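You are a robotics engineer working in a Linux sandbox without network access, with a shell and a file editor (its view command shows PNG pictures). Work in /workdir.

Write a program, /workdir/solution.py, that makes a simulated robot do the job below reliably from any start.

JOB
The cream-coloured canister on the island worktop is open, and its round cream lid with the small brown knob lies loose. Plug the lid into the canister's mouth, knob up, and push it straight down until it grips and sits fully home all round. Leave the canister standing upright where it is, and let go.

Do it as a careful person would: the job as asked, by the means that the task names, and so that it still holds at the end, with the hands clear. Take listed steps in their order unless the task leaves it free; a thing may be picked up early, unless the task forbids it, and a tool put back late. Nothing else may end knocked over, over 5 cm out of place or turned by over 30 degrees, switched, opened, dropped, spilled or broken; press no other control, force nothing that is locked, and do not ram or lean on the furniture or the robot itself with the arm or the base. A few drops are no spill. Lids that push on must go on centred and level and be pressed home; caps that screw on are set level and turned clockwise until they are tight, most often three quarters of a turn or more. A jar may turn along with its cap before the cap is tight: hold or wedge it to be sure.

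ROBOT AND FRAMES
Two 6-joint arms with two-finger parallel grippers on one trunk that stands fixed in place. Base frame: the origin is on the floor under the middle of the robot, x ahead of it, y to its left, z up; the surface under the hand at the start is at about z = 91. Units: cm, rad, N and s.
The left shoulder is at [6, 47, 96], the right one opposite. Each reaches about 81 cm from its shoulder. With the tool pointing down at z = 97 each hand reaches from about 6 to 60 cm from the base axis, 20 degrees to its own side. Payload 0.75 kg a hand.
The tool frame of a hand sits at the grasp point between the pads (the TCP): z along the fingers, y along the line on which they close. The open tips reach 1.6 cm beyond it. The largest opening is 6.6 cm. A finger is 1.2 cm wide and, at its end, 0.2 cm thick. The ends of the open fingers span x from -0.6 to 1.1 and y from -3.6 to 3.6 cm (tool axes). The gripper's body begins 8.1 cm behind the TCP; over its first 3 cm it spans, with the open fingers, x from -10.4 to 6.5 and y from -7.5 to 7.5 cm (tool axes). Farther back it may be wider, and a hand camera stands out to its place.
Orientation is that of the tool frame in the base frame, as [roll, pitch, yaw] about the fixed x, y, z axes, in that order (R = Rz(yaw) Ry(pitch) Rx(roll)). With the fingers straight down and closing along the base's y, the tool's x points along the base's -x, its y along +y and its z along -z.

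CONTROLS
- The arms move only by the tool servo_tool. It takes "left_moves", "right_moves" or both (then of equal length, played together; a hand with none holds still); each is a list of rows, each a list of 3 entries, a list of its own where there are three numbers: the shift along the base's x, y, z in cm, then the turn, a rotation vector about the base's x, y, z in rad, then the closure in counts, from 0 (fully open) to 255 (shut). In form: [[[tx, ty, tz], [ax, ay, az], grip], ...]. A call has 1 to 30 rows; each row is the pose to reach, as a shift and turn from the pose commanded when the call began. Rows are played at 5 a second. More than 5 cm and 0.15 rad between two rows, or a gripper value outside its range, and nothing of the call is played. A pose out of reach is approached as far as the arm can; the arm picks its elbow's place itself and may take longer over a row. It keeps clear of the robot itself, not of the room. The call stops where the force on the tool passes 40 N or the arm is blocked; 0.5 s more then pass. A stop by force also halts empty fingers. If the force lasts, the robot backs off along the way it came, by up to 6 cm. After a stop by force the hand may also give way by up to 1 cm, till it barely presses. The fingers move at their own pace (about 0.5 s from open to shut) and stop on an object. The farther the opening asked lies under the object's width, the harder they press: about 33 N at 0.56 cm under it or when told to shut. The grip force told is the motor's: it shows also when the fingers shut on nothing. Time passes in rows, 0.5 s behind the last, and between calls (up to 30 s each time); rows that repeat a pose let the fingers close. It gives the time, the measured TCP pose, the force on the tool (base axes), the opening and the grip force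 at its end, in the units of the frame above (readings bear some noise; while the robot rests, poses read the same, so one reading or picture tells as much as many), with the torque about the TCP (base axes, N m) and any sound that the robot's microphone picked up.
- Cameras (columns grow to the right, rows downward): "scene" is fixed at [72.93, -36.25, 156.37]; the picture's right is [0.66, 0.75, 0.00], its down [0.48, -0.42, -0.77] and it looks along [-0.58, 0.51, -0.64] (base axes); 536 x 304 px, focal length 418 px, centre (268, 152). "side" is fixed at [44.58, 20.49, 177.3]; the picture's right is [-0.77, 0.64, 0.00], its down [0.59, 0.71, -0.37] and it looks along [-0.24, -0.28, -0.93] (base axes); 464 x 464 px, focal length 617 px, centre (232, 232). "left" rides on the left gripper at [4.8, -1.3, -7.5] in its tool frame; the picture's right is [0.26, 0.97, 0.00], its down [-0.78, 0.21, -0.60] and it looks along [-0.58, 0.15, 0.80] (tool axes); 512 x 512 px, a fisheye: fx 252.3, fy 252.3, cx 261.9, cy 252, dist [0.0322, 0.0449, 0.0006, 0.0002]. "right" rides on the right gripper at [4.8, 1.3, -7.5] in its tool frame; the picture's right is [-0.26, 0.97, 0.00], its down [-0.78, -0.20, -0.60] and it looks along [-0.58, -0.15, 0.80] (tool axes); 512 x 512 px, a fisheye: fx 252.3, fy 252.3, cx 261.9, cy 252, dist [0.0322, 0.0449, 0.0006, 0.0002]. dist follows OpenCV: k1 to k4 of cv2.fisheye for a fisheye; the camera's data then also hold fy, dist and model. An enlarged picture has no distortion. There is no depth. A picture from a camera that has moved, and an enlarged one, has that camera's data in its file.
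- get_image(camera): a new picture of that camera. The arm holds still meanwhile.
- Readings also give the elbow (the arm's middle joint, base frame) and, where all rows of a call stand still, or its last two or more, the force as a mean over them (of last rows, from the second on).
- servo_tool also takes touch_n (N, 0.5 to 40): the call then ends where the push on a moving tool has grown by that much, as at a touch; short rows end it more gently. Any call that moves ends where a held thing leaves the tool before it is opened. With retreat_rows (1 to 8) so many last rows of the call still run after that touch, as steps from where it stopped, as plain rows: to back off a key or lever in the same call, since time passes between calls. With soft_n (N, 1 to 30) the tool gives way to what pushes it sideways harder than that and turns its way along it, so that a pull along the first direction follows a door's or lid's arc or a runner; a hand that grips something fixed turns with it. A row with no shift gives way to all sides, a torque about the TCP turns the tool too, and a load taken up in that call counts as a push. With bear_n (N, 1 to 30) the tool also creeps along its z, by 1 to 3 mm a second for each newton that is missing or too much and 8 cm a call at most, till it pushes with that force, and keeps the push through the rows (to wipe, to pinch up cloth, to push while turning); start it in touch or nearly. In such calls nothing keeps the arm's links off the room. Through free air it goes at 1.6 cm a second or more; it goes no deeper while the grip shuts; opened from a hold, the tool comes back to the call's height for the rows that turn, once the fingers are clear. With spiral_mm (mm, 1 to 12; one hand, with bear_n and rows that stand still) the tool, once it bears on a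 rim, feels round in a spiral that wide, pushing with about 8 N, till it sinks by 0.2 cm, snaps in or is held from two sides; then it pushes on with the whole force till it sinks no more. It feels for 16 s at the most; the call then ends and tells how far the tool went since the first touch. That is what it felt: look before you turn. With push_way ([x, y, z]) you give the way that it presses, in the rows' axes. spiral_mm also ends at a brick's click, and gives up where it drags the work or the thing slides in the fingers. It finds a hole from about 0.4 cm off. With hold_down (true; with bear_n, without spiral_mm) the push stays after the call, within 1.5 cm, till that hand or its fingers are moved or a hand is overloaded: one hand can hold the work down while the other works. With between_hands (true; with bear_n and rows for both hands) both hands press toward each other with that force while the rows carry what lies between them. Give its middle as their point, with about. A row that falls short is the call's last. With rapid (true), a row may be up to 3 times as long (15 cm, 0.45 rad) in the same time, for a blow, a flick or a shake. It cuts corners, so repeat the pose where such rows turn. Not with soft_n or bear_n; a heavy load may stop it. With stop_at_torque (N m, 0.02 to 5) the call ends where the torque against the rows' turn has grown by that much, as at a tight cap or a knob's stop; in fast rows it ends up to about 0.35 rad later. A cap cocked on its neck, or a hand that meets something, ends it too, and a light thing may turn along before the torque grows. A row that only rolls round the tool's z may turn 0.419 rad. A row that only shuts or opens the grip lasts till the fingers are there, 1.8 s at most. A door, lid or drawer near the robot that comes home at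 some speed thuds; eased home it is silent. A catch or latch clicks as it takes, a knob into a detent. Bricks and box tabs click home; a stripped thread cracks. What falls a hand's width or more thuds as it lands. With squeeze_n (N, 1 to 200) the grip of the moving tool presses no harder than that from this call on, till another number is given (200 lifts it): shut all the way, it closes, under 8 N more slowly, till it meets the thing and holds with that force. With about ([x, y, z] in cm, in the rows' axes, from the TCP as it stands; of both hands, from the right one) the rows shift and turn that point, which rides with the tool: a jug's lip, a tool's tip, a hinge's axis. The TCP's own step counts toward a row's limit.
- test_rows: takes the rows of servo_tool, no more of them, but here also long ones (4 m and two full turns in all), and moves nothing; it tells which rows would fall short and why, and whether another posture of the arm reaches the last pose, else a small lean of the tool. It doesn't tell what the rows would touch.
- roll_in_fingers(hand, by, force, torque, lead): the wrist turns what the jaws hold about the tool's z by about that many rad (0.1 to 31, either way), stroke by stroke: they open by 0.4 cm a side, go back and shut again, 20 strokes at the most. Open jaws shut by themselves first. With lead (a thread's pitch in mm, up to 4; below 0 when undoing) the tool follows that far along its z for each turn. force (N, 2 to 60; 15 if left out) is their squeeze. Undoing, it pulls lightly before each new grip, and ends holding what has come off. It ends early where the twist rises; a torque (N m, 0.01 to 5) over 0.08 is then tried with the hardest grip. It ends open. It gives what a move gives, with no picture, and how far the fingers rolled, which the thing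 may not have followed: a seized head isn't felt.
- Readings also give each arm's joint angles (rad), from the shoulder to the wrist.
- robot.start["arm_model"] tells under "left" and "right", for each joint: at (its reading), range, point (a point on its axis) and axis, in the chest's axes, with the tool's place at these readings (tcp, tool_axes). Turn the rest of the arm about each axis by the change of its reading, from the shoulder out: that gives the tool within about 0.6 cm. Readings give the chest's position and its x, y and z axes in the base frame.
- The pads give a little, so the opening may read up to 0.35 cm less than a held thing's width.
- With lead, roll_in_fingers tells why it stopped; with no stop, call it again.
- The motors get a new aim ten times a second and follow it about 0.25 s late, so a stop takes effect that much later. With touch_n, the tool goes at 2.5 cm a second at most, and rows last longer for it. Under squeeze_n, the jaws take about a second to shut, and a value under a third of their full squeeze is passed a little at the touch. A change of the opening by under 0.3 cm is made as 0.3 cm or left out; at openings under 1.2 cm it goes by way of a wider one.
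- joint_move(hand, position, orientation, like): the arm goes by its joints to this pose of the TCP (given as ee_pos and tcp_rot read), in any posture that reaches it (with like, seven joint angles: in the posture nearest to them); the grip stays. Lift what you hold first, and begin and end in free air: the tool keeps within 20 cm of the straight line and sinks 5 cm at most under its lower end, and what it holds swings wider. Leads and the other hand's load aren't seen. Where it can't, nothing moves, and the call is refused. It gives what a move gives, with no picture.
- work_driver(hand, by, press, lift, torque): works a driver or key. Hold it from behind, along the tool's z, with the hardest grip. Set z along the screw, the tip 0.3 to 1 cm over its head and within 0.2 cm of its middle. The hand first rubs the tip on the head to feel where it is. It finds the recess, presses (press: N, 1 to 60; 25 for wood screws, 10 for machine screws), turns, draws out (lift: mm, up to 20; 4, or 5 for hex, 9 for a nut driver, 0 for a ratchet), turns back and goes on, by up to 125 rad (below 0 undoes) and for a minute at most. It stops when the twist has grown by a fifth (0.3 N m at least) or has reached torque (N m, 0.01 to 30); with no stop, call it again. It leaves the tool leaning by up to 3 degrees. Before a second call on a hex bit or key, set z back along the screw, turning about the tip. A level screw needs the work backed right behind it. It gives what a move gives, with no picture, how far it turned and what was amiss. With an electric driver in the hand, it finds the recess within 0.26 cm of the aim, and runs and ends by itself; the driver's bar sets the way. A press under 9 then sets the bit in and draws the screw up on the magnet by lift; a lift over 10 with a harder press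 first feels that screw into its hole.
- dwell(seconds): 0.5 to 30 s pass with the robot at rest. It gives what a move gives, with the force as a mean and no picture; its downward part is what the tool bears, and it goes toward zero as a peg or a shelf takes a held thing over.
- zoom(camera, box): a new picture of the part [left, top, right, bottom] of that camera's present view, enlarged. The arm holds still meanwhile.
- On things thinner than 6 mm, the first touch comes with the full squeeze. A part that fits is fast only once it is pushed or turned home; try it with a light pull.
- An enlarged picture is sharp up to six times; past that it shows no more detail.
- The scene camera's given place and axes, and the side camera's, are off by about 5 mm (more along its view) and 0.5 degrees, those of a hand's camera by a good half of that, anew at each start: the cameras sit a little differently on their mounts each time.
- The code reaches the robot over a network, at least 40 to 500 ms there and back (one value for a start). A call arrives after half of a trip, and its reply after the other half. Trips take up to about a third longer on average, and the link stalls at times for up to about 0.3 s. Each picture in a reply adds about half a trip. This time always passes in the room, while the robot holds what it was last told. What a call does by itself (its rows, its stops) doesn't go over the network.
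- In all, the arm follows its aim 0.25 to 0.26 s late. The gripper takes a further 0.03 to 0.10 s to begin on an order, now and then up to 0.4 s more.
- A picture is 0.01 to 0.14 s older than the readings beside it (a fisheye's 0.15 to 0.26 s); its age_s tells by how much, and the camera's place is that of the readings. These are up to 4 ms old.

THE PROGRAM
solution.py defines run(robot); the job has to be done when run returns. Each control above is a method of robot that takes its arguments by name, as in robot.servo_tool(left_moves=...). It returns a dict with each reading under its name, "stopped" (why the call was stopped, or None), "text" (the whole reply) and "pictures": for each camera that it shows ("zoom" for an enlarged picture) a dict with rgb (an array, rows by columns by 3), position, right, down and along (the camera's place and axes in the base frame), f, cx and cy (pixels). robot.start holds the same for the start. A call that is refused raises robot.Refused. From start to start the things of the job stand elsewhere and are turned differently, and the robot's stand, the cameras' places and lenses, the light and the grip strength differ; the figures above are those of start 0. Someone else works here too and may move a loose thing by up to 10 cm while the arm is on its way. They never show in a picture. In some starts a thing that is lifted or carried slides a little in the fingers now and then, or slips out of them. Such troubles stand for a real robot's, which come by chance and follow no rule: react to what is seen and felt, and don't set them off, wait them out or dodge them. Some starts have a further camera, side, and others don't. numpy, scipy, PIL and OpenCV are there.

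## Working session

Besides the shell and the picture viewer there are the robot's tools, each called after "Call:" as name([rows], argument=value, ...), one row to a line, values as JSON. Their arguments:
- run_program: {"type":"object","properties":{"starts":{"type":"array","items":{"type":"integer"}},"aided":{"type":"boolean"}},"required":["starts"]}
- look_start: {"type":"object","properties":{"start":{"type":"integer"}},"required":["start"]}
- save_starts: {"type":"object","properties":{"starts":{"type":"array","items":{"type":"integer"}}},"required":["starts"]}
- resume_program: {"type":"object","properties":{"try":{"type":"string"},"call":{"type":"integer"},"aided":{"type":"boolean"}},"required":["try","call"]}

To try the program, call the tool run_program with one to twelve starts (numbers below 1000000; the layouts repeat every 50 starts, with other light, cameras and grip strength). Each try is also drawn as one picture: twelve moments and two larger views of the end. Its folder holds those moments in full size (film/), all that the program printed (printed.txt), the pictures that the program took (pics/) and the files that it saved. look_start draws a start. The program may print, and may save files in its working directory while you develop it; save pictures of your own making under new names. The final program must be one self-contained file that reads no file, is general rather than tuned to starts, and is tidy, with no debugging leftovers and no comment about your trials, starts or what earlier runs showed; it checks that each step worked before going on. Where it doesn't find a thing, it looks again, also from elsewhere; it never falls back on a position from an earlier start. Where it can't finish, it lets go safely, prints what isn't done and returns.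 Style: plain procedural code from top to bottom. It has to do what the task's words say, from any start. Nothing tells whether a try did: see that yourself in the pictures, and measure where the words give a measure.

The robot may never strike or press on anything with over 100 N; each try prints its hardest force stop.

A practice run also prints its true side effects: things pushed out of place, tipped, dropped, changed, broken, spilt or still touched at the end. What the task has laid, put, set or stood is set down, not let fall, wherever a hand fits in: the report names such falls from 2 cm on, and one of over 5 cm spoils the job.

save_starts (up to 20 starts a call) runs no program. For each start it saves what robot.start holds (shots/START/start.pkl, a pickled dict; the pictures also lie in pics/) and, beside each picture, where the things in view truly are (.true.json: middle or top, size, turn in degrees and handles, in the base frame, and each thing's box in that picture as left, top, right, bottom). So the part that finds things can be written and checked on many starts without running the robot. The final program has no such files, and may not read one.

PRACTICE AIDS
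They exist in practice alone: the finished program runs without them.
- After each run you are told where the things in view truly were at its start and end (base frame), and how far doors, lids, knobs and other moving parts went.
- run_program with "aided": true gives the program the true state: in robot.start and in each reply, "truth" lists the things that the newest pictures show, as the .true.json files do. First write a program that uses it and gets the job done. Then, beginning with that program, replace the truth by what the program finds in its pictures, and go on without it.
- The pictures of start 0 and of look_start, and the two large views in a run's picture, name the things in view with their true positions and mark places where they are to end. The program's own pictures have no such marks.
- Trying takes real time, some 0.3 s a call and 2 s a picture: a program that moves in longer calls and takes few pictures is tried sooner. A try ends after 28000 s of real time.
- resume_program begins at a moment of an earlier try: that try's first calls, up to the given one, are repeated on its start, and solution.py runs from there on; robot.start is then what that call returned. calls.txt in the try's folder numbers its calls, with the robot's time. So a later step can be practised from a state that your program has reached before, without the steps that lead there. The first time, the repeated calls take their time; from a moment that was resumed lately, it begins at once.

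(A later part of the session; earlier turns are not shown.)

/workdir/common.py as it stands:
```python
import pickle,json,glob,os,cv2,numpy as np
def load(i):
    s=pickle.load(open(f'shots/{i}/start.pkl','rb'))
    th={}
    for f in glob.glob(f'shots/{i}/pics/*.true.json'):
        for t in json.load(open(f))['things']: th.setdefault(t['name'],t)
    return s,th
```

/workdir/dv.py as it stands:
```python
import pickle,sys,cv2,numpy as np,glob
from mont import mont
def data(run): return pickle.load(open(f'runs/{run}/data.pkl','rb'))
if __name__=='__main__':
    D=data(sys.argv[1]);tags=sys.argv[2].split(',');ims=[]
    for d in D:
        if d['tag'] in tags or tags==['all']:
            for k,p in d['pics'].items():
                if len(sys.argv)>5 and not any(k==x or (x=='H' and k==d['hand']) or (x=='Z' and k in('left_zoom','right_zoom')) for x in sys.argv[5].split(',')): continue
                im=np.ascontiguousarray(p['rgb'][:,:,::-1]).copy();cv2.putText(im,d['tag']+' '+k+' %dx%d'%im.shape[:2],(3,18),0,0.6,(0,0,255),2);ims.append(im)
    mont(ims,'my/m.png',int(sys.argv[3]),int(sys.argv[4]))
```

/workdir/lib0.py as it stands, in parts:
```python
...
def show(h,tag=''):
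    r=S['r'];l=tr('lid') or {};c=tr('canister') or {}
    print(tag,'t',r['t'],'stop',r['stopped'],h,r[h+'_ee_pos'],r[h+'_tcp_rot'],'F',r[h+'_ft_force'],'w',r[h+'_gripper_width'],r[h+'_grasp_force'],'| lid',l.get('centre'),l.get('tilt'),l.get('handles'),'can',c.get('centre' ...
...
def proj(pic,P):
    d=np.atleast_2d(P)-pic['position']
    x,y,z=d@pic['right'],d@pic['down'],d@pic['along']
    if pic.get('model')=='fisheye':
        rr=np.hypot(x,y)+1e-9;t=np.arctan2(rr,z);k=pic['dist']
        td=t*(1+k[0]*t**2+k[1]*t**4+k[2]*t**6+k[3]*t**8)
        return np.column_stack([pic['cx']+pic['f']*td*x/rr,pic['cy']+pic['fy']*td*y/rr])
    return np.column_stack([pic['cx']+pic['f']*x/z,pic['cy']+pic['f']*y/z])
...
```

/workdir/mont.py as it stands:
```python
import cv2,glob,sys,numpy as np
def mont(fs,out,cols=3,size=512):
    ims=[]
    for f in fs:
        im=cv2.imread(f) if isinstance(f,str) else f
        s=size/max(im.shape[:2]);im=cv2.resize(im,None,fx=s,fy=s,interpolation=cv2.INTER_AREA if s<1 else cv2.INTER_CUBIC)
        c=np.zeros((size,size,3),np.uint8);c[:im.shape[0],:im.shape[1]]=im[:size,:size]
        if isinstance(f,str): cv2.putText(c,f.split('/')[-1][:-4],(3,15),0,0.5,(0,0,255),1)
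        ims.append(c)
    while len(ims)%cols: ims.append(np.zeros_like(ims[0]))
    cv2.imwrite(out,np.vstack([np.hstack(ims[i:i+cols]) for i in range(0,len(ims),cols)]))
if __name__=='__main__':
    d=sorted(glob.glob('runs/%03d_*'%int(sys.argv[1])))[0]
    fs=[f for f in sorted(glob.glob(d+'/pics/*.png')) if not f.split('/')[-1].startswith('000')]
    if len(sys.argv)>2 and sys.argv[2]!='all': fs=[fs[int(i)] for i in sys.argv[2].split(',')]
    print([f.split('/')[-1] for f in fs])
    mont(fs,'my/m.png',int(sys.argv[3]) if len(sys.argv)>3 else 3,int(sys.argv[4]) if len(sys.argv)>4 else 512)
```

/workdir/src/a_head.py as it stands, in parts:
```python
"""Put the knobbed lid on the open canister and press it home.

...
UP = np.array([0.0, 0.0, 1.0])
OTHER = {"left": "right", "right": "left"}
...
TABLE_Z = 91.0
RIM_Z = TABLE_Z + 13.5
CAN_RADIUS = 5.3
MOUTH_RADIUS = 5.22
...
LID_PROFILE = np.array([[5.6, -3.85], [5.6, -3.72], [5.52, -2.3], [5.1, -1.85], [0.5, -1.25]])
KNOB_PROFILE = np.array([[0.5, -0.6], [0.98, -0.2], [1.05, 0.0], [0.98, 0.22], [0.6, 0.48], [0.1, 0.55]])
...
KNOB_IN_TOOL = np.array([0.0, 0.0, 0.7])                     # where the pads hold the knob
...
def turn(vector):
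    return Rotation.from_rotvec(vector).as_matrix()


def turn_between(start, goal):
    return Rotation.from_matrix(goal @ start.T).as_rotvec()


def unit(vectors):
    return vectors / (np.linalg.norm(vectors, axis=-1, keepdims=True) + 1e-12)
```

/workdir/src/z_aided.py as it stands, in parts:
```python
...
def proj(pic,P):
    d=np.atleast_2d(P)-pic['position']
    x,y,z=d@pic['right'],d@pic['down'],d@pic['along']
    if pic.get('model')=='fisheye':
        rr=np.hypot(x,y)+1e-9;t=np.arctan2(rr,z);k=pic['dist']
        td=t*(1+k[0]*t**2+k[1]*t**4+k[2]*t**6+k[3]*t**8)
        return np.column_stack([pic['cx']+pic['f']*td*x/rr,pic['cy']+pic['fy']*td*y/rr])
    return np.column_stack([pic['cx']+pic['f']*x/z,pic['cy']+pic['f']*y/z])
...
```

View /workdir/my/m.png

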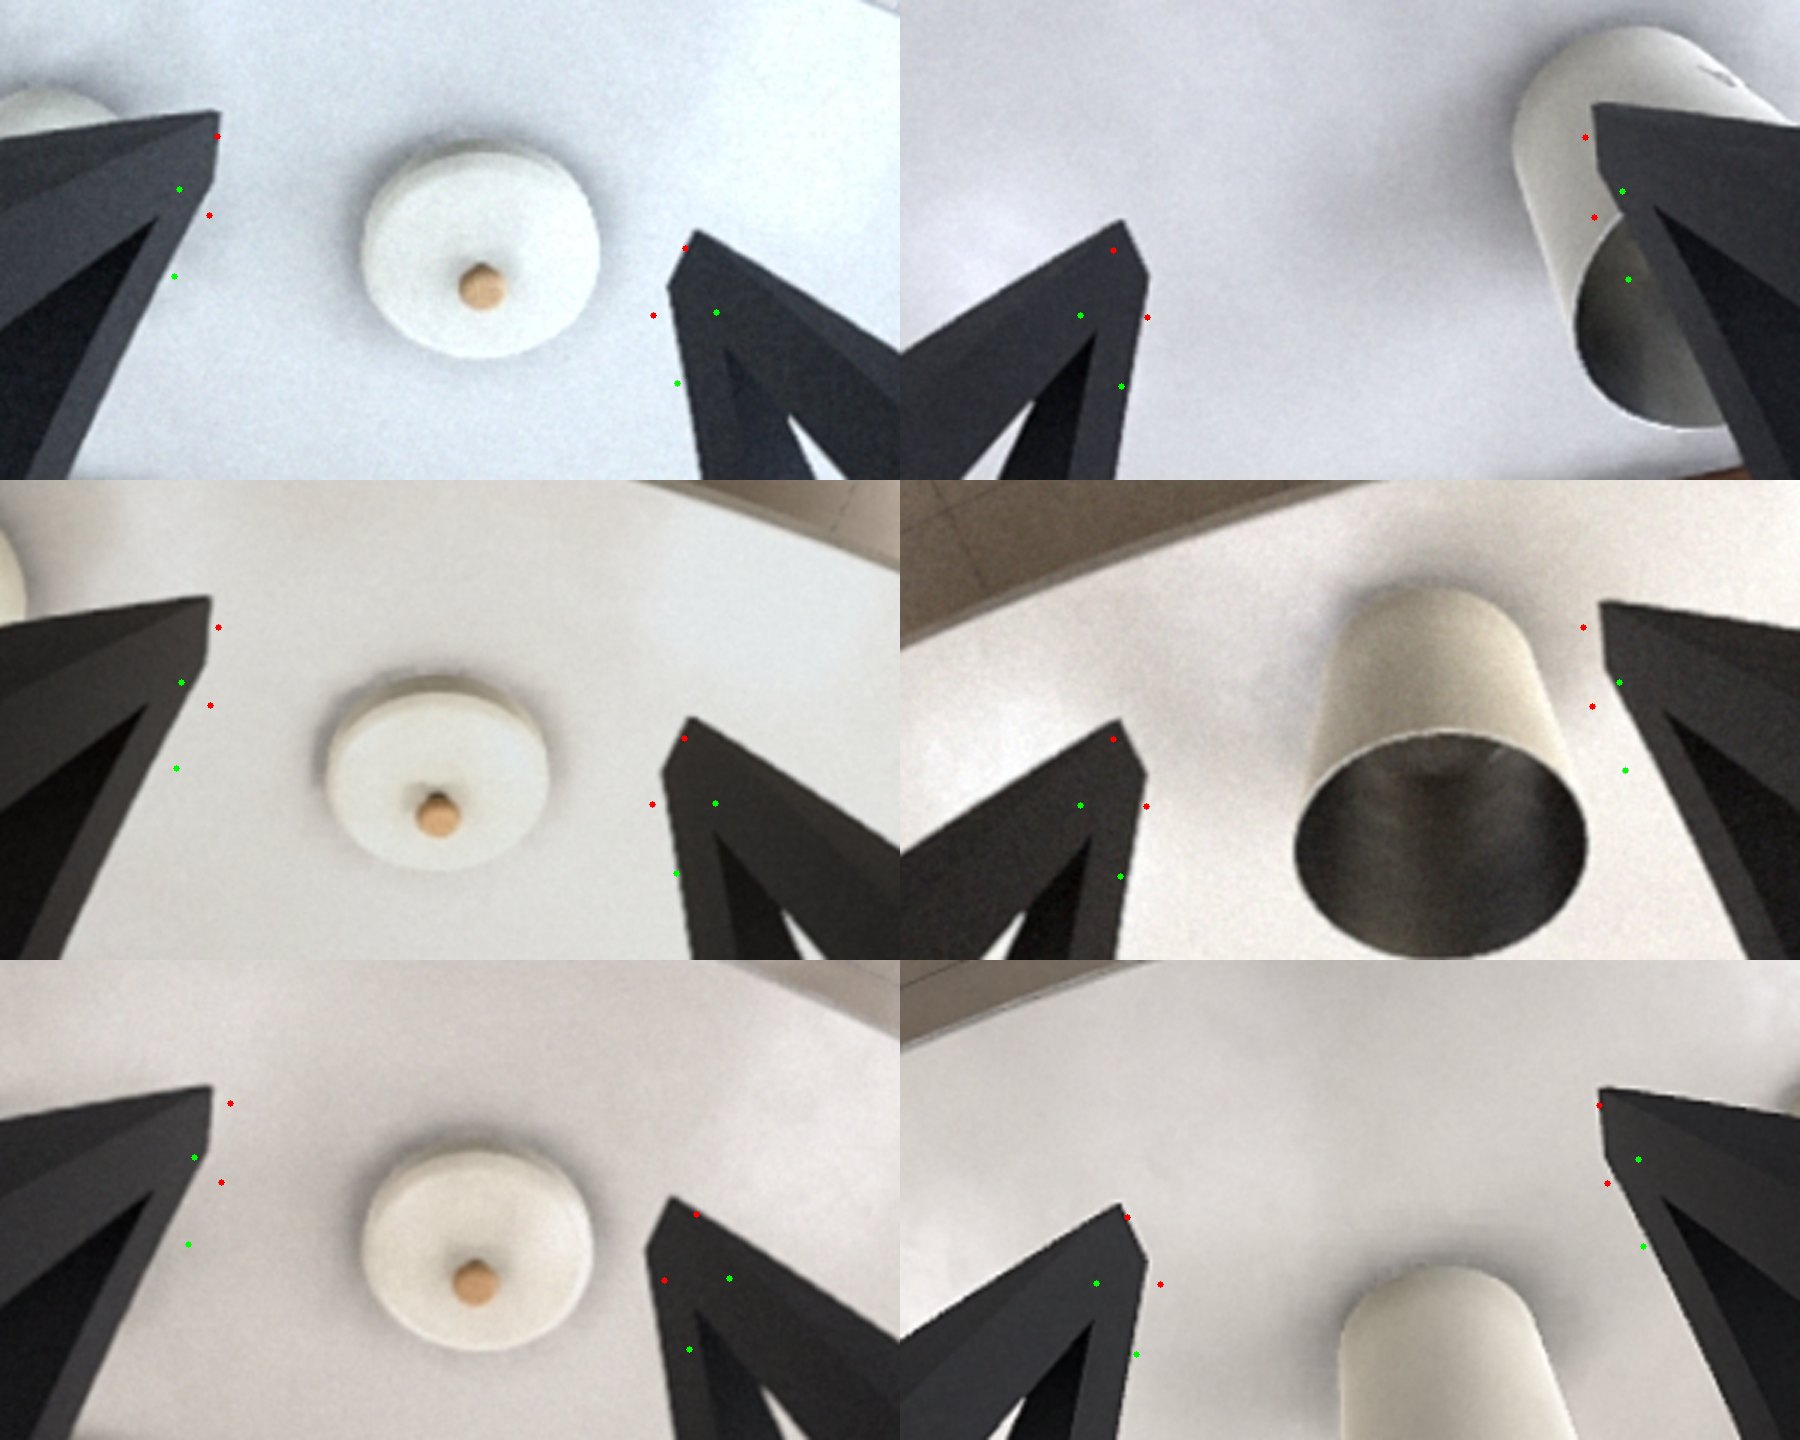

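```bash
cd /workdir; python3 - <<'E'
from dv import *
from common import load
from lib0 import proj
from scipy.spatial.transform import Rotation as R
S=100
xs=np.arange(-2.5,3.5,1/S);zs=np.arange(2.5,-3.5,-1/S);X,Z=np.meshgrid(xs,zs)
acc={0:[],1:[]}
for i in range(50):
    s,_=load(i)
    for h,sg in(('left',1),('right',-1)):
        p=s['pictures'][h];A=R.from_euler('xyz',s[h+'_tcp_rot']).as_matrix();t=np.array(s[h+'_ee_pos'])
        for k,y in enumerate((-3.3*sg,3.3*sg)):
            P=np.stack([X,X*0+y,Z],-1)[::2,::2].reshape(-1,3)@A.T+t
            u=proj(p,P).reshape(300,300,2).astype(np.float32)
            acc[k].append(cv2.remap(p['rgb'],u[...,0],u[...,1],cv2.INTER_LINEAR).mean(2))
ims=[]
for k in acc:
    a=np.array(acc[k]);m=np.median(a,0);m=cv2.resize(m,(900,900),interpolation=cv2.INTER_CUBIC)
    im=cv2.cvtColor((np.clip(m/255,0,1)**.6*255).astype(np.uint8),cv2.COLOR_GRAY2BGR)
    for g in range(-2,4):
        x=int((g+2.5)*150);cv2.line(im,(x,0),(x,900),(0,0,255) if g==0 else (0,160,0),1)
    for g in range(-3,3):
        y=int((2.5-g)*150);cv2.line(im,(0,y),(900,y),(0,0,255) if g==0 else (0,160,0),1)
    ims.append(im)
cv2.imwrite('my/m.png',np.hstack(ims))
E
```

```text
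(no output)
```

View /workdir/my/m.png

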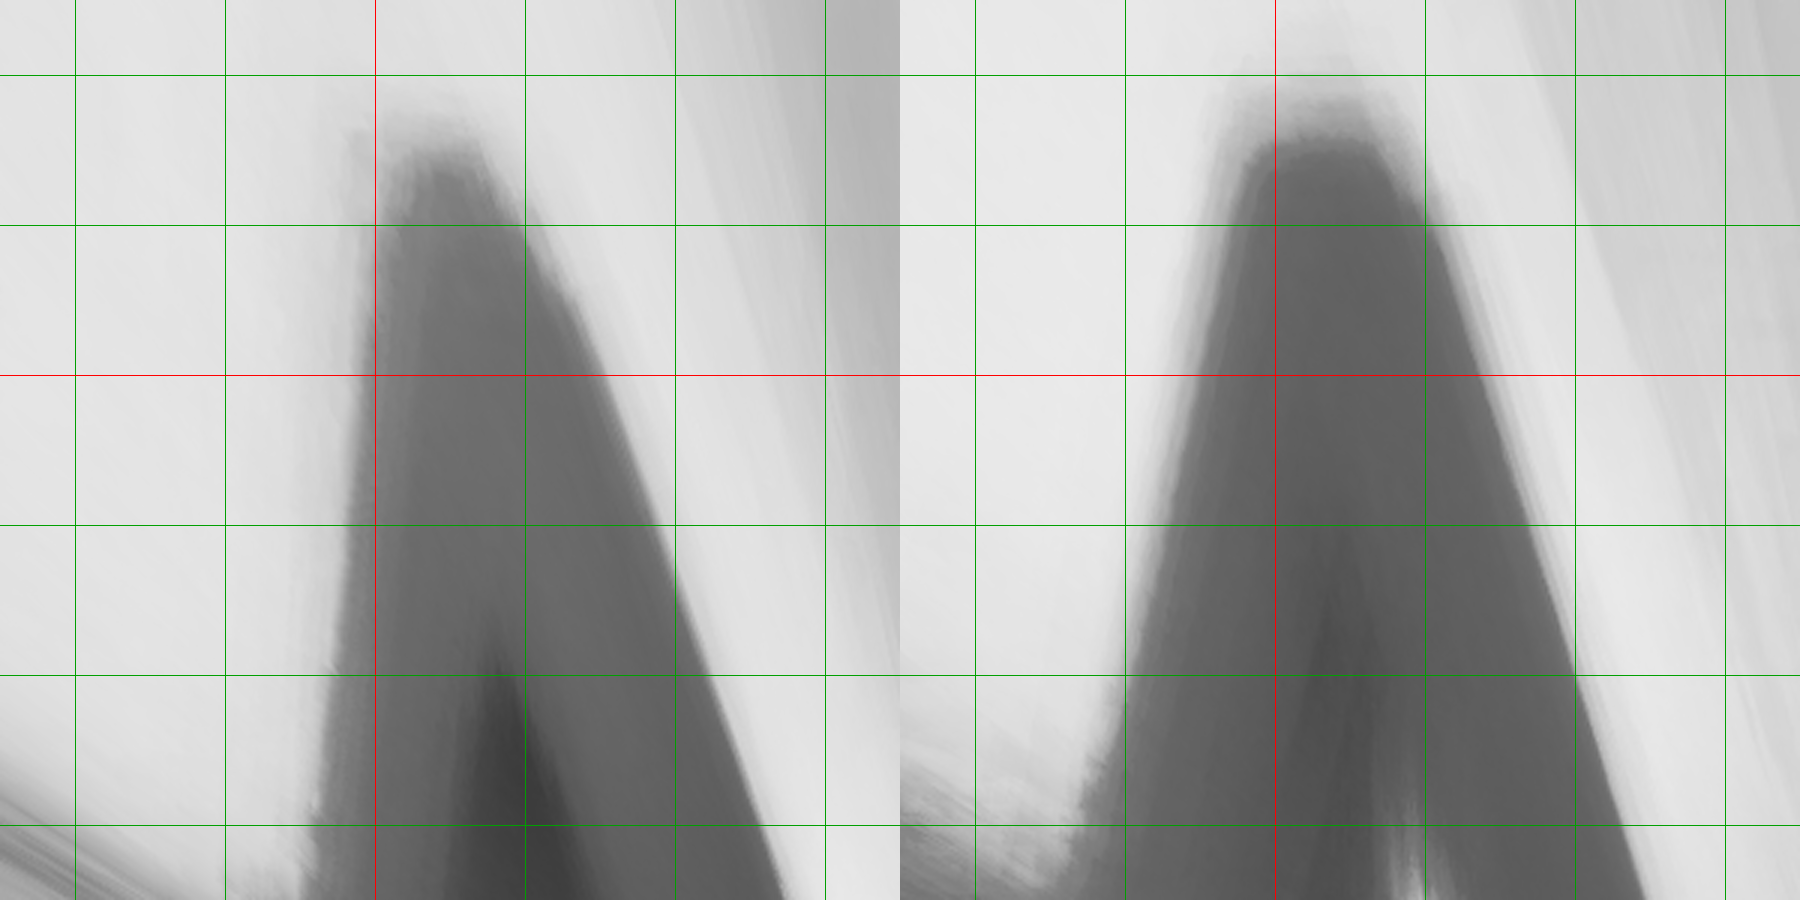

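```bash
cd /workdir; cat > src/b_fit.py <<'E'

# ---------------------------------------------------------------- pictures

def make_view(picture, slop):
    """A picture, its edges and its camera's pose, which may be off by the slop."""
    image = cv2.GaussianBlur(picture["rgb"].astype(np.float32), (0, 0), 0.7)
    detail = cv2.GaussianBlur(image, (0, 0), 0.8) - cv2.GaussianBlur(image, (0, 0), 2.5)
    detail = detail @ np.float32([0.3, 0.3, 0.4])
    slope = np.dstack(np.gradient(detail)[::-1])
    size = np.linalg.norm(slope, axis=2, keepdims=True)
    grain = max(float(np.percentile(size[(image.min(axis=2) < 250) & (image.max(axis=2) > 60)], 30)), 0.06)
    view = placed(picture["position"], np.column_stack([picture[k] for k in ("right", "down", "along")]), slop)
    view.update(lens=picture, image=image, grain=grain, slope=slope / np.hypot(size, 5.0 * grain))
    return view


def placed(place, axes, slop):
    """A pose to be fitted, with the pose first believed and how far that may be off."""
    place = np.array(place, dtype=float)
    return {"place": place, "axes": axes, "believed": (place, axes), "slop": np.array(slop, dtype=float)}


def project(view, points):
    lens = view["lens"]
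    x, y, z = np.moveaxis((points - view["place"]) @ view["axes"], -1, 0)
    if "dist" in lens:
        radius = np.hypot(x, y) + 1e-9
        angle = np.arctan2(radius, z)
        scale = angle * np.polyval(np.r_[lens["dist"][::-1], 1.0], angle ** 2) / radius
    else:
        scale = 1.0 / np.maximum(z, 1e-3)
    return np.stack([lens["cx"] + lens["f"] * x * scale, lens["cy"] + lens.get("fy", lens["f"]) * y * scale], -1)


def in_picture(view, pixels, margin):
    height, width = view["image"].shape[:2]
    inside = (pixels >= margin).all(-1) & (pixels <= np.array([width, height]) - 1 - margin).all(-1)
    if "dist" in view["lens"]:
        inside &= np.linalg.norm(pixels - [view["lens"]["cx"], view["lens"]["cy"]], axis=-1) < 1.15 * view["lens"]["f"]
    return inside


def sample(image, pixels):
    grid = pixels.reshape(len(pixels), -1, 2).astype(np.float32)
    values = cv2.remap(image, grid, None, cv2.INTER_LINEAR, borderMode=cv2.BORDER_REPLICATE)
    return values.reshape(pixels.shape[:-1] + image.shape[2:])


def circle(count):
    angles = np.arange(count) * 2 * np.pi / count
    return np.column_stack([np.cos(angles), np.sin(angles), np.zeros(count)])


# ---------------------------------------------------------------- outlines of the things

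def flattened(view, body, points):
    """The points as a distortion-free camera that looks straight at the body would see them."""
    ahead = unit(body["place"] - view["place"])
    right = unit(np.cross(view["axes"][:, 1], ahead))
    local = (points - view["place"]) @ np.column_stack([right, np.cross(ahead, right), ahead])
    return (1000.0 * local[:, :2] / np.maximum(local[:, 2:], 0.5)).astype(np.float32)


def silhouette(view, body, profile, count):
    """Evenly spaced points round the outline of a convex, turned shape."""
    shape = profile[:, :1, None] * circle(120) + profile[:, 1:, None] * UP
    points = body["place"] + shape.reshape(-1, 3) @ body["axes"].T
    flat = flattened(view, body, points)
    loop = cv2.convexHull(flat, returnPoints=False)[:, 0]
    loop = np.r_[loop, loop[0]]
    length = np.r_[0.0, np.cumsum(np.linalg.norm(np.diff(flat[loop], axis=0), axis=1))]
    steps = np.linspace(0.0, length[-1], count, endpoint=False)
    return np.column_stack([np.interp(steps, length, coordinate) for coordinate in points[loop].T])


def covered(view, body, loop, points, margin):
    """Which of the points lie within the loop, or closer to it than the margin, in this view."""
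    margin = margin * 1000.0 / np.linalg.norm(body["place"] - view["place"])
    polygon = flattened(view, body, loop)
    return np.array([cv2.pointPolygonTest(polygon, point, True) > -margin
                     for point in flattened(view, body, points).tolist()])


def contours(view, bodies):
    """Name, body, points, pixels and outward normals of each outline that the view should show."""
    loops = []
    if "lid" in bodies:
        lid = bodies["lid"]
        knob, cap = silhouette(view, lid, KNOB_PROFILE, 30), silhouette(view, lid, LID_PROFILE, 110)
        head = silhouette(view, lid, np.r_[KNOB_PROFILE, LID_PROFILE[-1:]], 30)
        loops.append(("knob", "lid", knob, (knob - lid["place"]) @ lid["axes"][:, 2] > KNOB_PROFILE[1, 1] - 0.01))
        loops.append(("lid", "lid", cap, ~covered(view, lid, head, cap, 0.1)))
    if "can" in bodies:
        can = bodies["can"]
        mouth = silhouette(view, can, np.array([[MOUTH_RADIUS, 0.0]]), 100)
        wall = silhouette(view, can, np.array([[CAN_RADIUS, 0.0], [CAN_RADIUS, TABLE_Z - RIM_Z]]), 90)
        depth = (can["place"] - wall) @ can["axes"][:, 2]
        for name, loop, shown in (("mouth", mouth, np.full(100, True)), ("wall", wall, depth > 0.5)):
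            if "lid" in bodies:
                shown = shown & ~covered(view, lid, cap, loop, 0.12)
            loops.append((name, "can", loop, shown))
    if "hand" in bodies:
        for side in (-1, 1):
            corners = bodies["hand"]["place"] + (FINGER_CORNERS * [1, side, 1]) @ bodies["hand"]["axes"].T
            steps = np.arange(-0.5, 47) / 16 % 3
            loop = np.column_stack([np.interp(steps, np.arange(4), coordinate) for coordinate in corners.T])
            loops.append(("fingers", "hand", loop, np.abs(steps % 1 - 0.5) < 0.38))
    found = []
    for name, body, loop, shown in loops:
        pixels = project(view, loop)
        tangents = unit(np.roll(pixels, -1, axis=0) - np.roll(pixels, 1, axis=0))
        normals = tangents[:, ::-1] * [1, -1]
        normals = normals * np.sign(np.sum(normals * (pixels - pixels.mean(axis=0))))
        shown = shown & in_picture(view, pixels, 4)
        if shown.sum() >= 4:
            found.append((name, body, loop[shown], pixels[shown], normals[shown]))
    return found


# ---------------------------------------------------------------- fitting the outlines to the pictures

def best_shift(view, pixels, normals, reach, dark_inside):
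    """The shift, in pixels, that lays an outline best on the picture's edges."""
    slope = np.pad(view["slope"], [(reach, reach), (reach, reach), (0, 0)])
    votes = np.zeros((2 * reach + 1, 2 * reach + 1))
    for (column, row), normal in zip(np.rint(pixels).astype(int), normals):
        window = slope[row:row + 2 * reach + 1, column:column + 2 * reach + 1]
        across, along = window @ normal, window @ (normal[::-1] * [1, -1])
        votes += (np.maximum(across, 0.0) if dark_inside else across) ** 4 - 0.5 * along ** 4
    rows, columns = np.mgrid[-reach:reach + 1, -reach:reach + 1]
    votes = cv2.GaussianBlur(votes, (0, 0), 1.2) * (1.0 - 0.15 * (rows ** 2 + columns ** 2) / reach ** 2)
    best = np.unravel_index(votes.argmax(), votes.shape)
    return np.array([columns[best], rows[best]])


def nearest_edges(view, name, pixels, normals, spread):
    """How far along each normal the likeliest edge lies, and how clear it is, from 0 to 1."""
    reach = int(2.5 * spread) + 5
    offsets = np.arange(-reach, reach + 1.0)
    tangents = normals[:, ::-1] * [1, -1]
    grid = (pixels[:, None, None] + offsets[:, None, None] * normals[:, None, None]
            + np.linspace(-2, 2, 4)[:, None] * tangents[:, None, None])
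    colours = sample(view["image"], grid).mean(axis=2)
    slopes = np.gradient(colours, axis=1)
    size = np.linalg.norm(slopes, axis=2)
    before, here, after = size[:, 2:-4], size[:, 3:-3], size[:, 4:-2]
    sharp = np.minimum(here, np.linalg.norm(slopes[:, 3:-3] - 0.5 * (slopes[:, :-6] + slopes[:, 6:]), axis=2))
    clear = (here >= before) & (here > after)
    inner, outer = colours[:, :-6], colours[:, 6:]
    if name in ("mouth", "fingers"):
        clear &= slopes[:, 3:-3].sum(axis=2) > 0
    elif name == "knob":
        clear &= brownness(inner) > brownness(outer) + 0.02
    else:
        clear &= inner.sum(axis=2) > 0.5 * np.median(colours[:, :reach].sum(axis=2))
    clarity = clear * sharp ** 2 / (sharp ** 2 + (14.0 * view["grain"]) ** 2)
    places = offsets[3:-3] + np.clip(0.5 * (before - after) / (before - 2 * here + after - 1e-6), -0.5, 0.5)
    best = (clarity * np.exp(-0.5 * (places / spread) ** 2)).argmax(axis=1)
    return places[np.arange(len(best)), best], clarity[np.arange(len(best)), best]


def brownness(colours):
    return (colours[..., 0] - colours[..., 2]) / (colours.sum(axis=-1) + 15.0)


def adjust(views, bodies, sightings):
    """Moves cameras and bodies toward the edges seen; gives the covariance of all their poses."""
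    poses = list(bodies.values()) + views
    slop = np.concatenate([pose["slop"] for pose in poses]) + 1e-5
    drift = np.concatenate([np.r_[pose["place"] - pose["believed"][0], turn_between(pose["believed"][1], pose["axes"])]
                            for pose in poses])
    matrix, vector = np.diag(slop ** -2.0), -drift / slop ** 2
    for index, body, points, normals, offsets, weights in sightings:
        view = views[index]
        rates = np.column_stack([np.sum((project(view, points + step) - project(view, points - step)) * normals, axis=1)
                                 for step in 0.01 * np.eye(3)]) / 0.02
        rows = np.zeros((len(points), len(poses), 6))
        rows[:, list(bodies).index(body)] = np.c_[rates, np.cross(points - bodies[body]["place"], rates)]
        rows[:, len(bodies) + index] = -np.c_[rates, np.cross(points - view["place"], rates)]
        rows = rows.reshape(len(points), -1)
        matrix += rows.T @ (rows * weights[:, None])
        vector += rows.T @ (offsets * weights)
    covariance = np.linalg.inv(matrix)
    for pose, step in zip(poses, (covariance @ vector).reshape(-1, 6)):
        pose["place"], pose["axes"] = pose["place"] + step[:3], turn(step[3:]) @ pose["axes"]
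    return covariance


def search(views, bodies, body, distance):
    """Brings a body onto its image where that lies up to this distance from where it is believed."""
    sightings = []
    for index, view in enumerate(views):
        parts = [part for part in contours(view, bodies) if part[1] == body and part[0] != "wall"]
        if parts:
            points, pixels, normals = (np.concatenate([part[k] for part in parts]) for k in (2, 3, 4))
            scale = view["lens"]["f"] / np.linalg.norm(bodies[body]["place"] - view["place"])
            shift = best_shift(view, pixels, normals, int(distance * scale) + 2, body != "lid")
            sightings.append((index, body, points, normals, normals @ shift, np.full(len(points), 0.005)))
    adjust(views, bodies, sightings)


def fit(views, bodies, spreads=(5.0, 4.0, 3.0, 2.2, 1.6, 1.2, 1.0, 1.0, 1.0)):
    """Fits all poses to the edges. Gives their covariance and, by view, the share of each outline seen."""
    for spread in spreads:
        sightings, seen = [], [dict.fromkeys(("knob", "lid", "mouth", "wall", "fingers"), 0.0) for _ in views]
        for index, view in enumerate(views):
            for name, body, points, pixels, normals in contours(view, bodies):
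                offsets, clarity = nearest_edges(view, name, pixels, normals, spread)
                weights = clarity / (1.0 + (offsets / spread) ** 2) ** 2
                seen[index][name] = np.mean(clarity * (np.abs(offsets) < 1.2))
                sightings.append((index, body, points, normals, offsets, weights / spread ** 2))
        covariance = adjust(views, bodies, sightings)
    return covariance, seen
E
cat >> src/a_head.py <<'E'
FINGER_CORNERS = np.array([[-0.5, 3.3, -2.0], [0.0, 3.3, 1.55], [0.95, 3.3, 1.55], [1.6, 4.6, -1.5]])
E
cat > vt.py <<'E'
import glob,pickle,time
exec(open('/workdir/src/a_head.py').read());exec(open('/workdir/src/b_fit.py').read())
from mont import mont
from common import load
def data(run): return pickle.load(open(f'runs/{run}/data.pkl','rb'))
FIX=[.5,.5,.5,.01,.01,.01];HANDS=[1,1,1,.06,.06,.06]
COL=dict(knob=(255,0,0),lid=(0,0,255),mouth=(0,255,0),wall=(0,200,255),fingers=(255,0,255))
def draw(v,B,label='',k=2,crop=True):
    im=cv2.resize(v['lens']['rgb'][:,:,::-1],None,fx=k,fy=k,interpolation=cv2.INTER_CUBIC);al=[]
    for name,b,P,u,n in contours(v,B):
        o,c=nearest_edges(v,name,u,n,1.0);al.append(u)
        for q,oo,cc in zip(u,o,c):
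            cv2.circle(im,tuple((((q+.5)*k-.5)*16).round().astype(int)),28 if (cc>.4 and abs(oo)<1.2) else 8,COL[name],-1,cv2.LINE_AA,4)
    if crop and al:
        al=np.concatenate(al)*k;lo=np.maximum(al.min(0)-30,0).astype(int);hi=(al.max(0)+30).astype(int);im=im[lo[1]:hi[1],lo[0]:hi[0]].copy()
    cv2.putText(im,label,(3,22),0,0.7,(0,0,255),2)
    return im
def tknob(d): return np.array(d['truth']['lid']['handles'][0])-[0,0,.05]
def tcan(d): return np.r_[d['truth']['canister']['centre'][:2],RIM_Z]
E
cat > t1.py <<'E'
from vt import *
import sys
rng=np.random.default_rng(0);ims=[]
for s in (0,2,5,21,27,41):
    for d in data(f'012_start{s}'):
        if d['tag'] not in('high','low'): continue
        h=d['hand'];o=OTHER[h];t0=time.time()
        ks=[k for k in (o+'_zoom','scene_zoom','side_zoom') if k in d['pics']]
        V=[make_view(d['pics'][k],HANDS if k[0] in 'lr' else FIX) for k in ks]
        A=Rotation.from_euler('xyz',d['reading'][h+'_tcp_rot']).as_matrix()
        kn=np.array(d['reading'][h+'_ee_pos'])+A@KNOB_IN_TOOL
        B={'can':placed(tcan(d)+np.r_[rng.normal(size=2)*.4,0],np.eye(3),[1,1,0,0,0,0]),'lid':placed(kn,np.eye(3),[1,1,1,.07,.07,0])}
        search(V,B,'can',3.0);search(V,B,'lid',2.0)
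        C,seen=fit(V,B)
        mid=B['lid']['place']-1.65*B['lid']['axes'][:,2]
        tm=np.array(d['truth']['lid']['centre'])
        print(s,d['tag'],'init',(kn-tknob(d)).round(1),'err',(mid-B['can']['place']-(tm-tcan(d))).round(2),'tilt %.1f'%np.degrees(np.arccos(B['lid']['axes'][2,2])),d['truth']['lid']['tilt'],'can',(B['can']['place']-tcan(d))[:2].round(1),[[int(100*x[k]) for k in('knob','lid','mouth','wall')] for x in seen],'%.2f %.1fs'%(V[0]['grain'],time.time()-t0))
        if d['tag']==sys.argv[1]:
            ims+=[draw(v,B,f"{s} {k}") for v,k in zip(V[:2],ks)]
mont(ims,'my/m.png',4,490)
E
python3 t1.py high
```

```text
0 high init [-0.3  0.1  0.5] err [-0.02 -0.03  0.11] tilt 2.8 3 can [-0.1 -0.1] [[36, 93, 99, 80], [31, 82, 99, 91], [44, 79, 99, 90]] 0.49 0.7s
0 low init [-0.3  0.   0.4] err [-0.07  0.02  0.12] tilt 1.9 2 can [-0.  0.] [[29, 80, 95, 80], [28, 75, 99, 96], [47, 78, 99, 97]] 0.48 0.7s
2 high init [-0.2 -0.   0.3] err [0.03 0.03 0.12] tilt 2.1 2 can [ 0.1 -0.3] [[16, 79, 92, 68], [58, 85, 99, 98], [52, 51, 26, 20]] 0.34 0.7s
2 low init [-0.2 -0.1  0.2] err [-1.27  0.33 -0.24] tilt 1.1 1 can [0.3 0.3] [[9, 71, 3, 2], [65, 84, 2, 50], [0, 19, 6, 16]] 0.34 0.7s
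5 high init [0.3 0.1 0. ] err [-0.01 -0.01  0.06] tilt 2.7 3 can [-0.1  0.1] [[13, 74, 94, 90], [62, 92, 99, 91], [96, 69, 0, 0]] 0.40 0.7s
5 low init [0.3 0.1 0. ] err [-0.06  0.06  0.17] tilt 1.0 1 can [0.2 0. ] [[11, 90, 99, 91], [55, 90, 99, 99], [95, 71, 0, 0]] 0.40 0.7s
21 high init [ 0.2 -0.2  0.2] err [ 0.23 -0.04  0.04] tilt 1.0 3 can [-0.  -0.3] [[27, 86, 56, 56], [91, 76, 34, 20], [36, 44, 11, 26]] 0.39 0.7s
21 low init [ 0.2 -0.2  0.2] err [-0.07  0.08  0.3 ] tilt 1.5 3 can [-0.1 -0.3] [[45, 77, 99, 83], [64, 65, 0, 99], [8, 13, 10, 2]] 0.41 0.8s
27 high init [ 0.1 -0.2 -0.1] err [-0.01  0.02  0.12] tilt 2.0 3 can [-0.2 -0.6] [[24, 86, 95, 68], [59, 85, 99, 80], [31, 72, 87, 82]] 0.50 0.8s
27 low init [ 0.  -0.2 -0. ] err [-0.03 -0.1   0.  ] tilt 0.6 2 can [-0.4 -0.3] [[9, 89, 75, 6], [75, 84, 99, 88], [51, 59, 99, 99]] 0.49 0.8s
41 high init [ 0.7 -0.8 -0. ] err [ 0.1  -0.15 -0.01] tilt 1.4 2 can [ 0.1 -0.8] [[0, 92, 53, 2], [50, 66, 20, 70], [52, 68, 9, 76]] 0.24 0.8s
41 low init [ 0.8 -0.9  0. ] err [ 0.48 -0.38 -0.19] tilt 1.1 1 can [-0.1 -0. ] [[13, 75, 52, 85], [46, 69, 0, 59], [51, 66, 10, 3]] 0.23 0.8s
```

View /workdir/my/m.png

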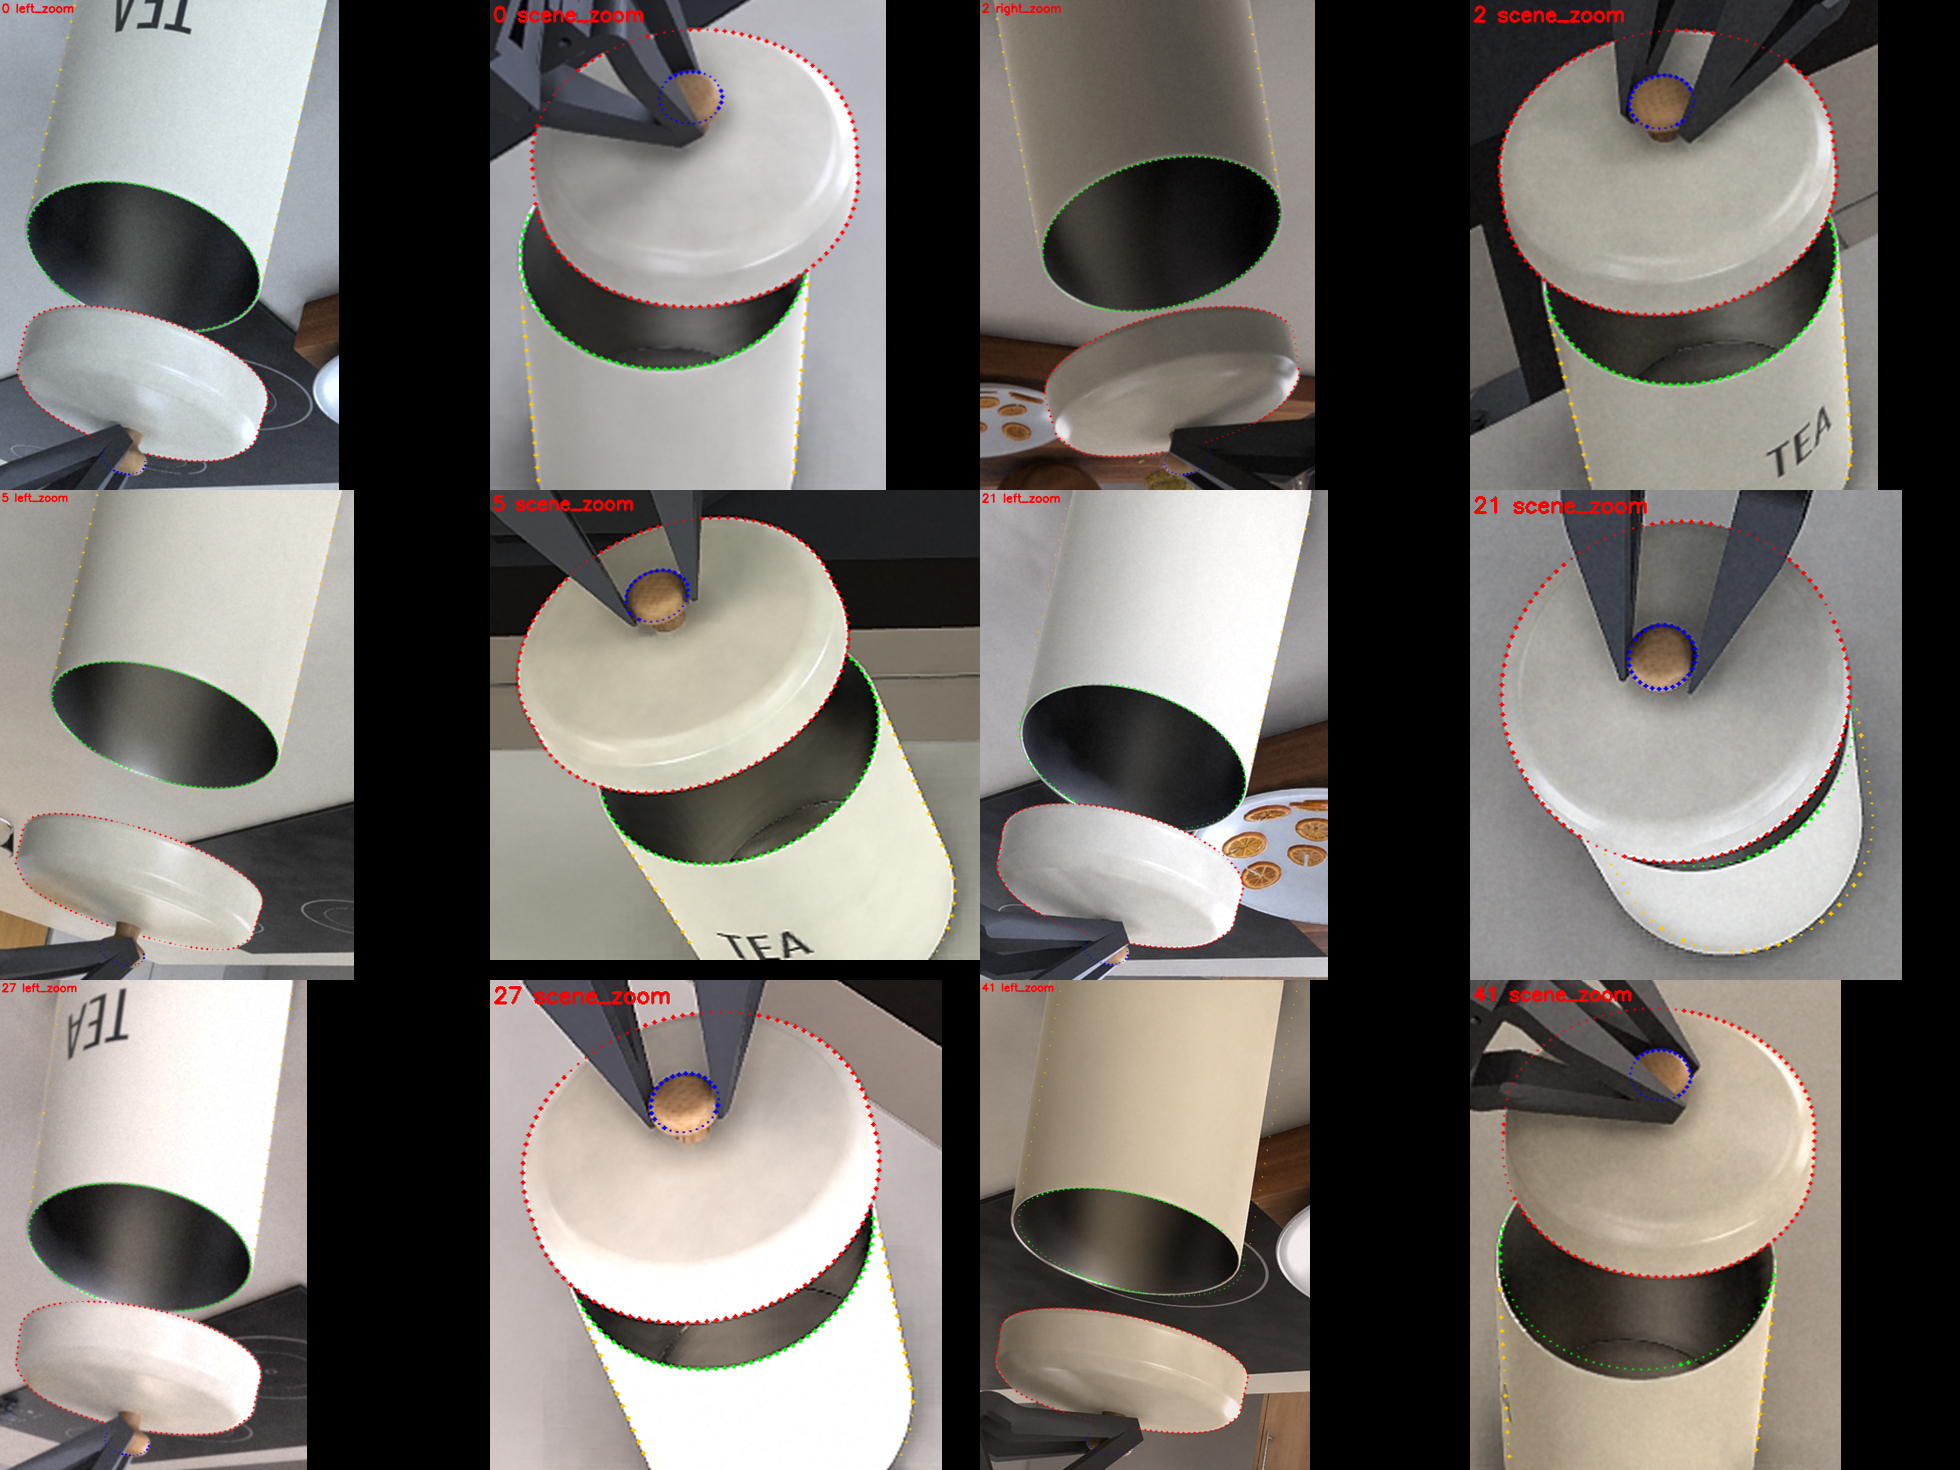

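```bash
cd /workdir; python3 - <<'E'
import re
s=open('src/b_fit.py').read()
s=s.replace("slope=slope / np.hypot(size, 5.0 * grain))","slope=slope)")
s=s.replace('''    slope = np.pad(view["slope"], [(reach, reach), (reach, reach), (0, 0)])
''','''    floor = 3.0 if dark_inside else 5.0 * view["grain"]
    slope = view["slope"] / np.hypot(np.linalg.norm(view["slope"], axis=2, keepdims=True), floor)
    slope = np.pad(slope, [(reach, reach), (reach, reach), (0, 0)])
''')
s=s.replace("cv2.GaussianBlur(votes, (0, 0), 1.2)","cv2.GaussianBlur(votes, (0, 0), 2.0)")
s=s.replace('''    if name in ("mouth", "fingers"):
''','''    floor = 14.0 * view["grain"]
    if name in ("mouth", "fingers"):
        floor = 10.0
''').replace("(14.0 * view[\"grain\"]) ** 2)","floor ** 2)")
s=s.replace("spreads=(5.0, 4.0, 3.0, 2.2, 1.6, 1.2, 1.0, 1.0, 1.0)","spreads=(8.0, 6.0, 5.0, 4.0, 3.0, 2.2, 1.6, 1.2, 1.0, 1.0, 1.0)")
open('src/b_fit.py','w').write(s)
E
cat > t2.py <<'E'
from vt import *
ims=[];REC=[]
for s in (0,2,5,18,21,27,41):
    for d in data(f'012_start{s}'):
        if d['tag'] not in('standoff','near','laid'): continue
        h=d['hand'];t0=time.time()
        V=[make_view(d['pics'][h],[0]*6)]
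        A=Rotation.from_euler('xyz',d['reading'][h+'_tcp_rot']).as_matrix();p=np.array(d['reading'][h+'_ee_pos'])
        B={'lid':placed(tknob(d),np.eye(3),[1,1,1,.06,.06,0]),'hand':placed(p,A,[.3,.3,.3,.005,.005,.005])}
        search(V,B,'hand',.7);search(V,B,'lid',1.5)
        C,seen=fit(V,B)
        print(s,d['tag'],h,'lid',(B['lid']['place']-tknob(d)).round(2),'tilt %.1f'%np.degrees(np.arccos(B['lid']['axes'][2,2])),'hand',(A.T@(B['hand']['place']-p)).round(2),'knob in tool',(A.T@(B['lid']['place']-B['hand']['place'])).round(2),[int(100*seen[0][k]) for k in('knob','lid','fingers')])
        if d['tag']=='near': ims+=[draw(V[0],B,f"{s}",3)]
mont(ims,'my/m.png',3,640)
E
python3 t2.py
```

```text
0 standoff left lid [ 0.07 -0.09 -0.36] tilt 1.2 hand [ 0.1  -0.03  0.17] knob in tool [ 1.77 -0.05  9.35] [56, 83, 37]
0 near left lid [-0.   -0.16 -0.21] tilt 0.9 hand [ 0.05 -0.02  0.12] knob in tool [ 0.41 -0.13  3.11] [63, 83, 68]
0 laid left lid [-0.04 -0.04 -0.23] tilt 1.0 hand [ 0.1  -0.01  0.09] knob in tool [-0.33  0.28  5.35] [72, 78, 68]
0 standoff right lid [-0.16  0.7   0.19] tilt 1.3 hand [0.04 0.09 0.42] knob in tool [0.84 0.27 8.18] [58, 85, 95]
0 near right lid [-0.21  0.57  0.19] tilt 1.4 hand [0.01 0.11 0.4 ] knob in tool [-0.19  0.27  2.71] [61, 80, 98]
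2 standoff left lid [-0.14 -0.59  0.35] tilt 1.4 hand [-0.14 -0.2  -0.37] knob in tool [ 6.74 -0.73 10.92] [76, 80, 70]
2 near left lid [-0.27 -0.43  0.48] tilt 1.3 hand [-0.34 -0.14  0.13] knob in tool [ 0.31 -0.29  2.46] [35, 69, 49]
5 standoff right lid [ 0.05 -0.36 -0.99] tilt 2.9 hand [-0.   -0.11  0.15] knob in tool [ 2.71 -0.18  8.16] [75, 96, 60]
5 near right lid [ 0.01 -0.3  -0.66] tilt 2.5 hand [ 0.11 -0.17 -0.17] knob in tool [0.73 0.11 3.13] [64, 91, 85]
18 standoff left lid [-0.45 -0.39  1.17] tilt 2.3 hand [ 0.3  -0.01 -0.45] knob in tool [-0.38 -0.85  6.79] [67, 84, 65]
18 near left lid [-0.64 -0.25  1.06] tilt 2.7 hand [ 0.35 -0.   -0.47] knob in tool [-0.35 -0.68  2.56] [63, 74, 68]
21 standoff right lid [ 0.29 -0.18 -0.43] tilt 5.1 hand [ 0.23 -0.14  0.27] knob in tool [ 1.88 -0.05  7.69] [68, 78, 56]
21 near right lid [ 0.43 -0.4   0.02] tilt 5.3 hand [ 0.2  -0.15  0.01] knob in tool [ 0.14 -0.33  2.86] [5, 78, 85]
27 standoff left lid [-0.19 -0.63  0.41] tilt 3.0 hand [-0.14 -0.27  0.1 ] knob in tool [ 1.09 -0.36  8.74] [47, 77, 37]
27 near left lid [-0.25 -0.21  0.34] tilt 3.6 hand [-0.06 -0.23 -0.02] knob in tool [ 0.31 -0.06  2.76] [60, 71, 67]
27 laid left lid [-0.36 -0.21  1.  ] tilt 3.6 hand [-0.1  -0.22  0.  ] knob in tool [-0.38 -1.27  4.72] [57, 78, 67]
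27 standoff right lid [ 1.21  0.3  -0.42] tilt 5.0 hand [-0.49 -0.11  0.64] knob in tool [ 1.22 -0.84  8.58] [60, 93, 87]
27 near right lid [ 0.96  0.47 -0.26] tilt 5.0 hand [-0.53 -0.11  0.62] knob in tool [ 0.33 -0.33  3.2 ] [63, 93, 94]
41 standoff right lid [ 0.69 -0.73 -0.63] tilt 5.6 hand [ 0.23  0.29 -0.06] knob in tool [ 2.54 -1.34  7.81] [65, 67, 89]
41 near right lid [ 0.55 -0.85 -0.14] tilt 1.2 hand [ 0.37 -0.04 -0.22] knob in tool [ 0.44 -0.85  2.81] [22, 34, 11]
```

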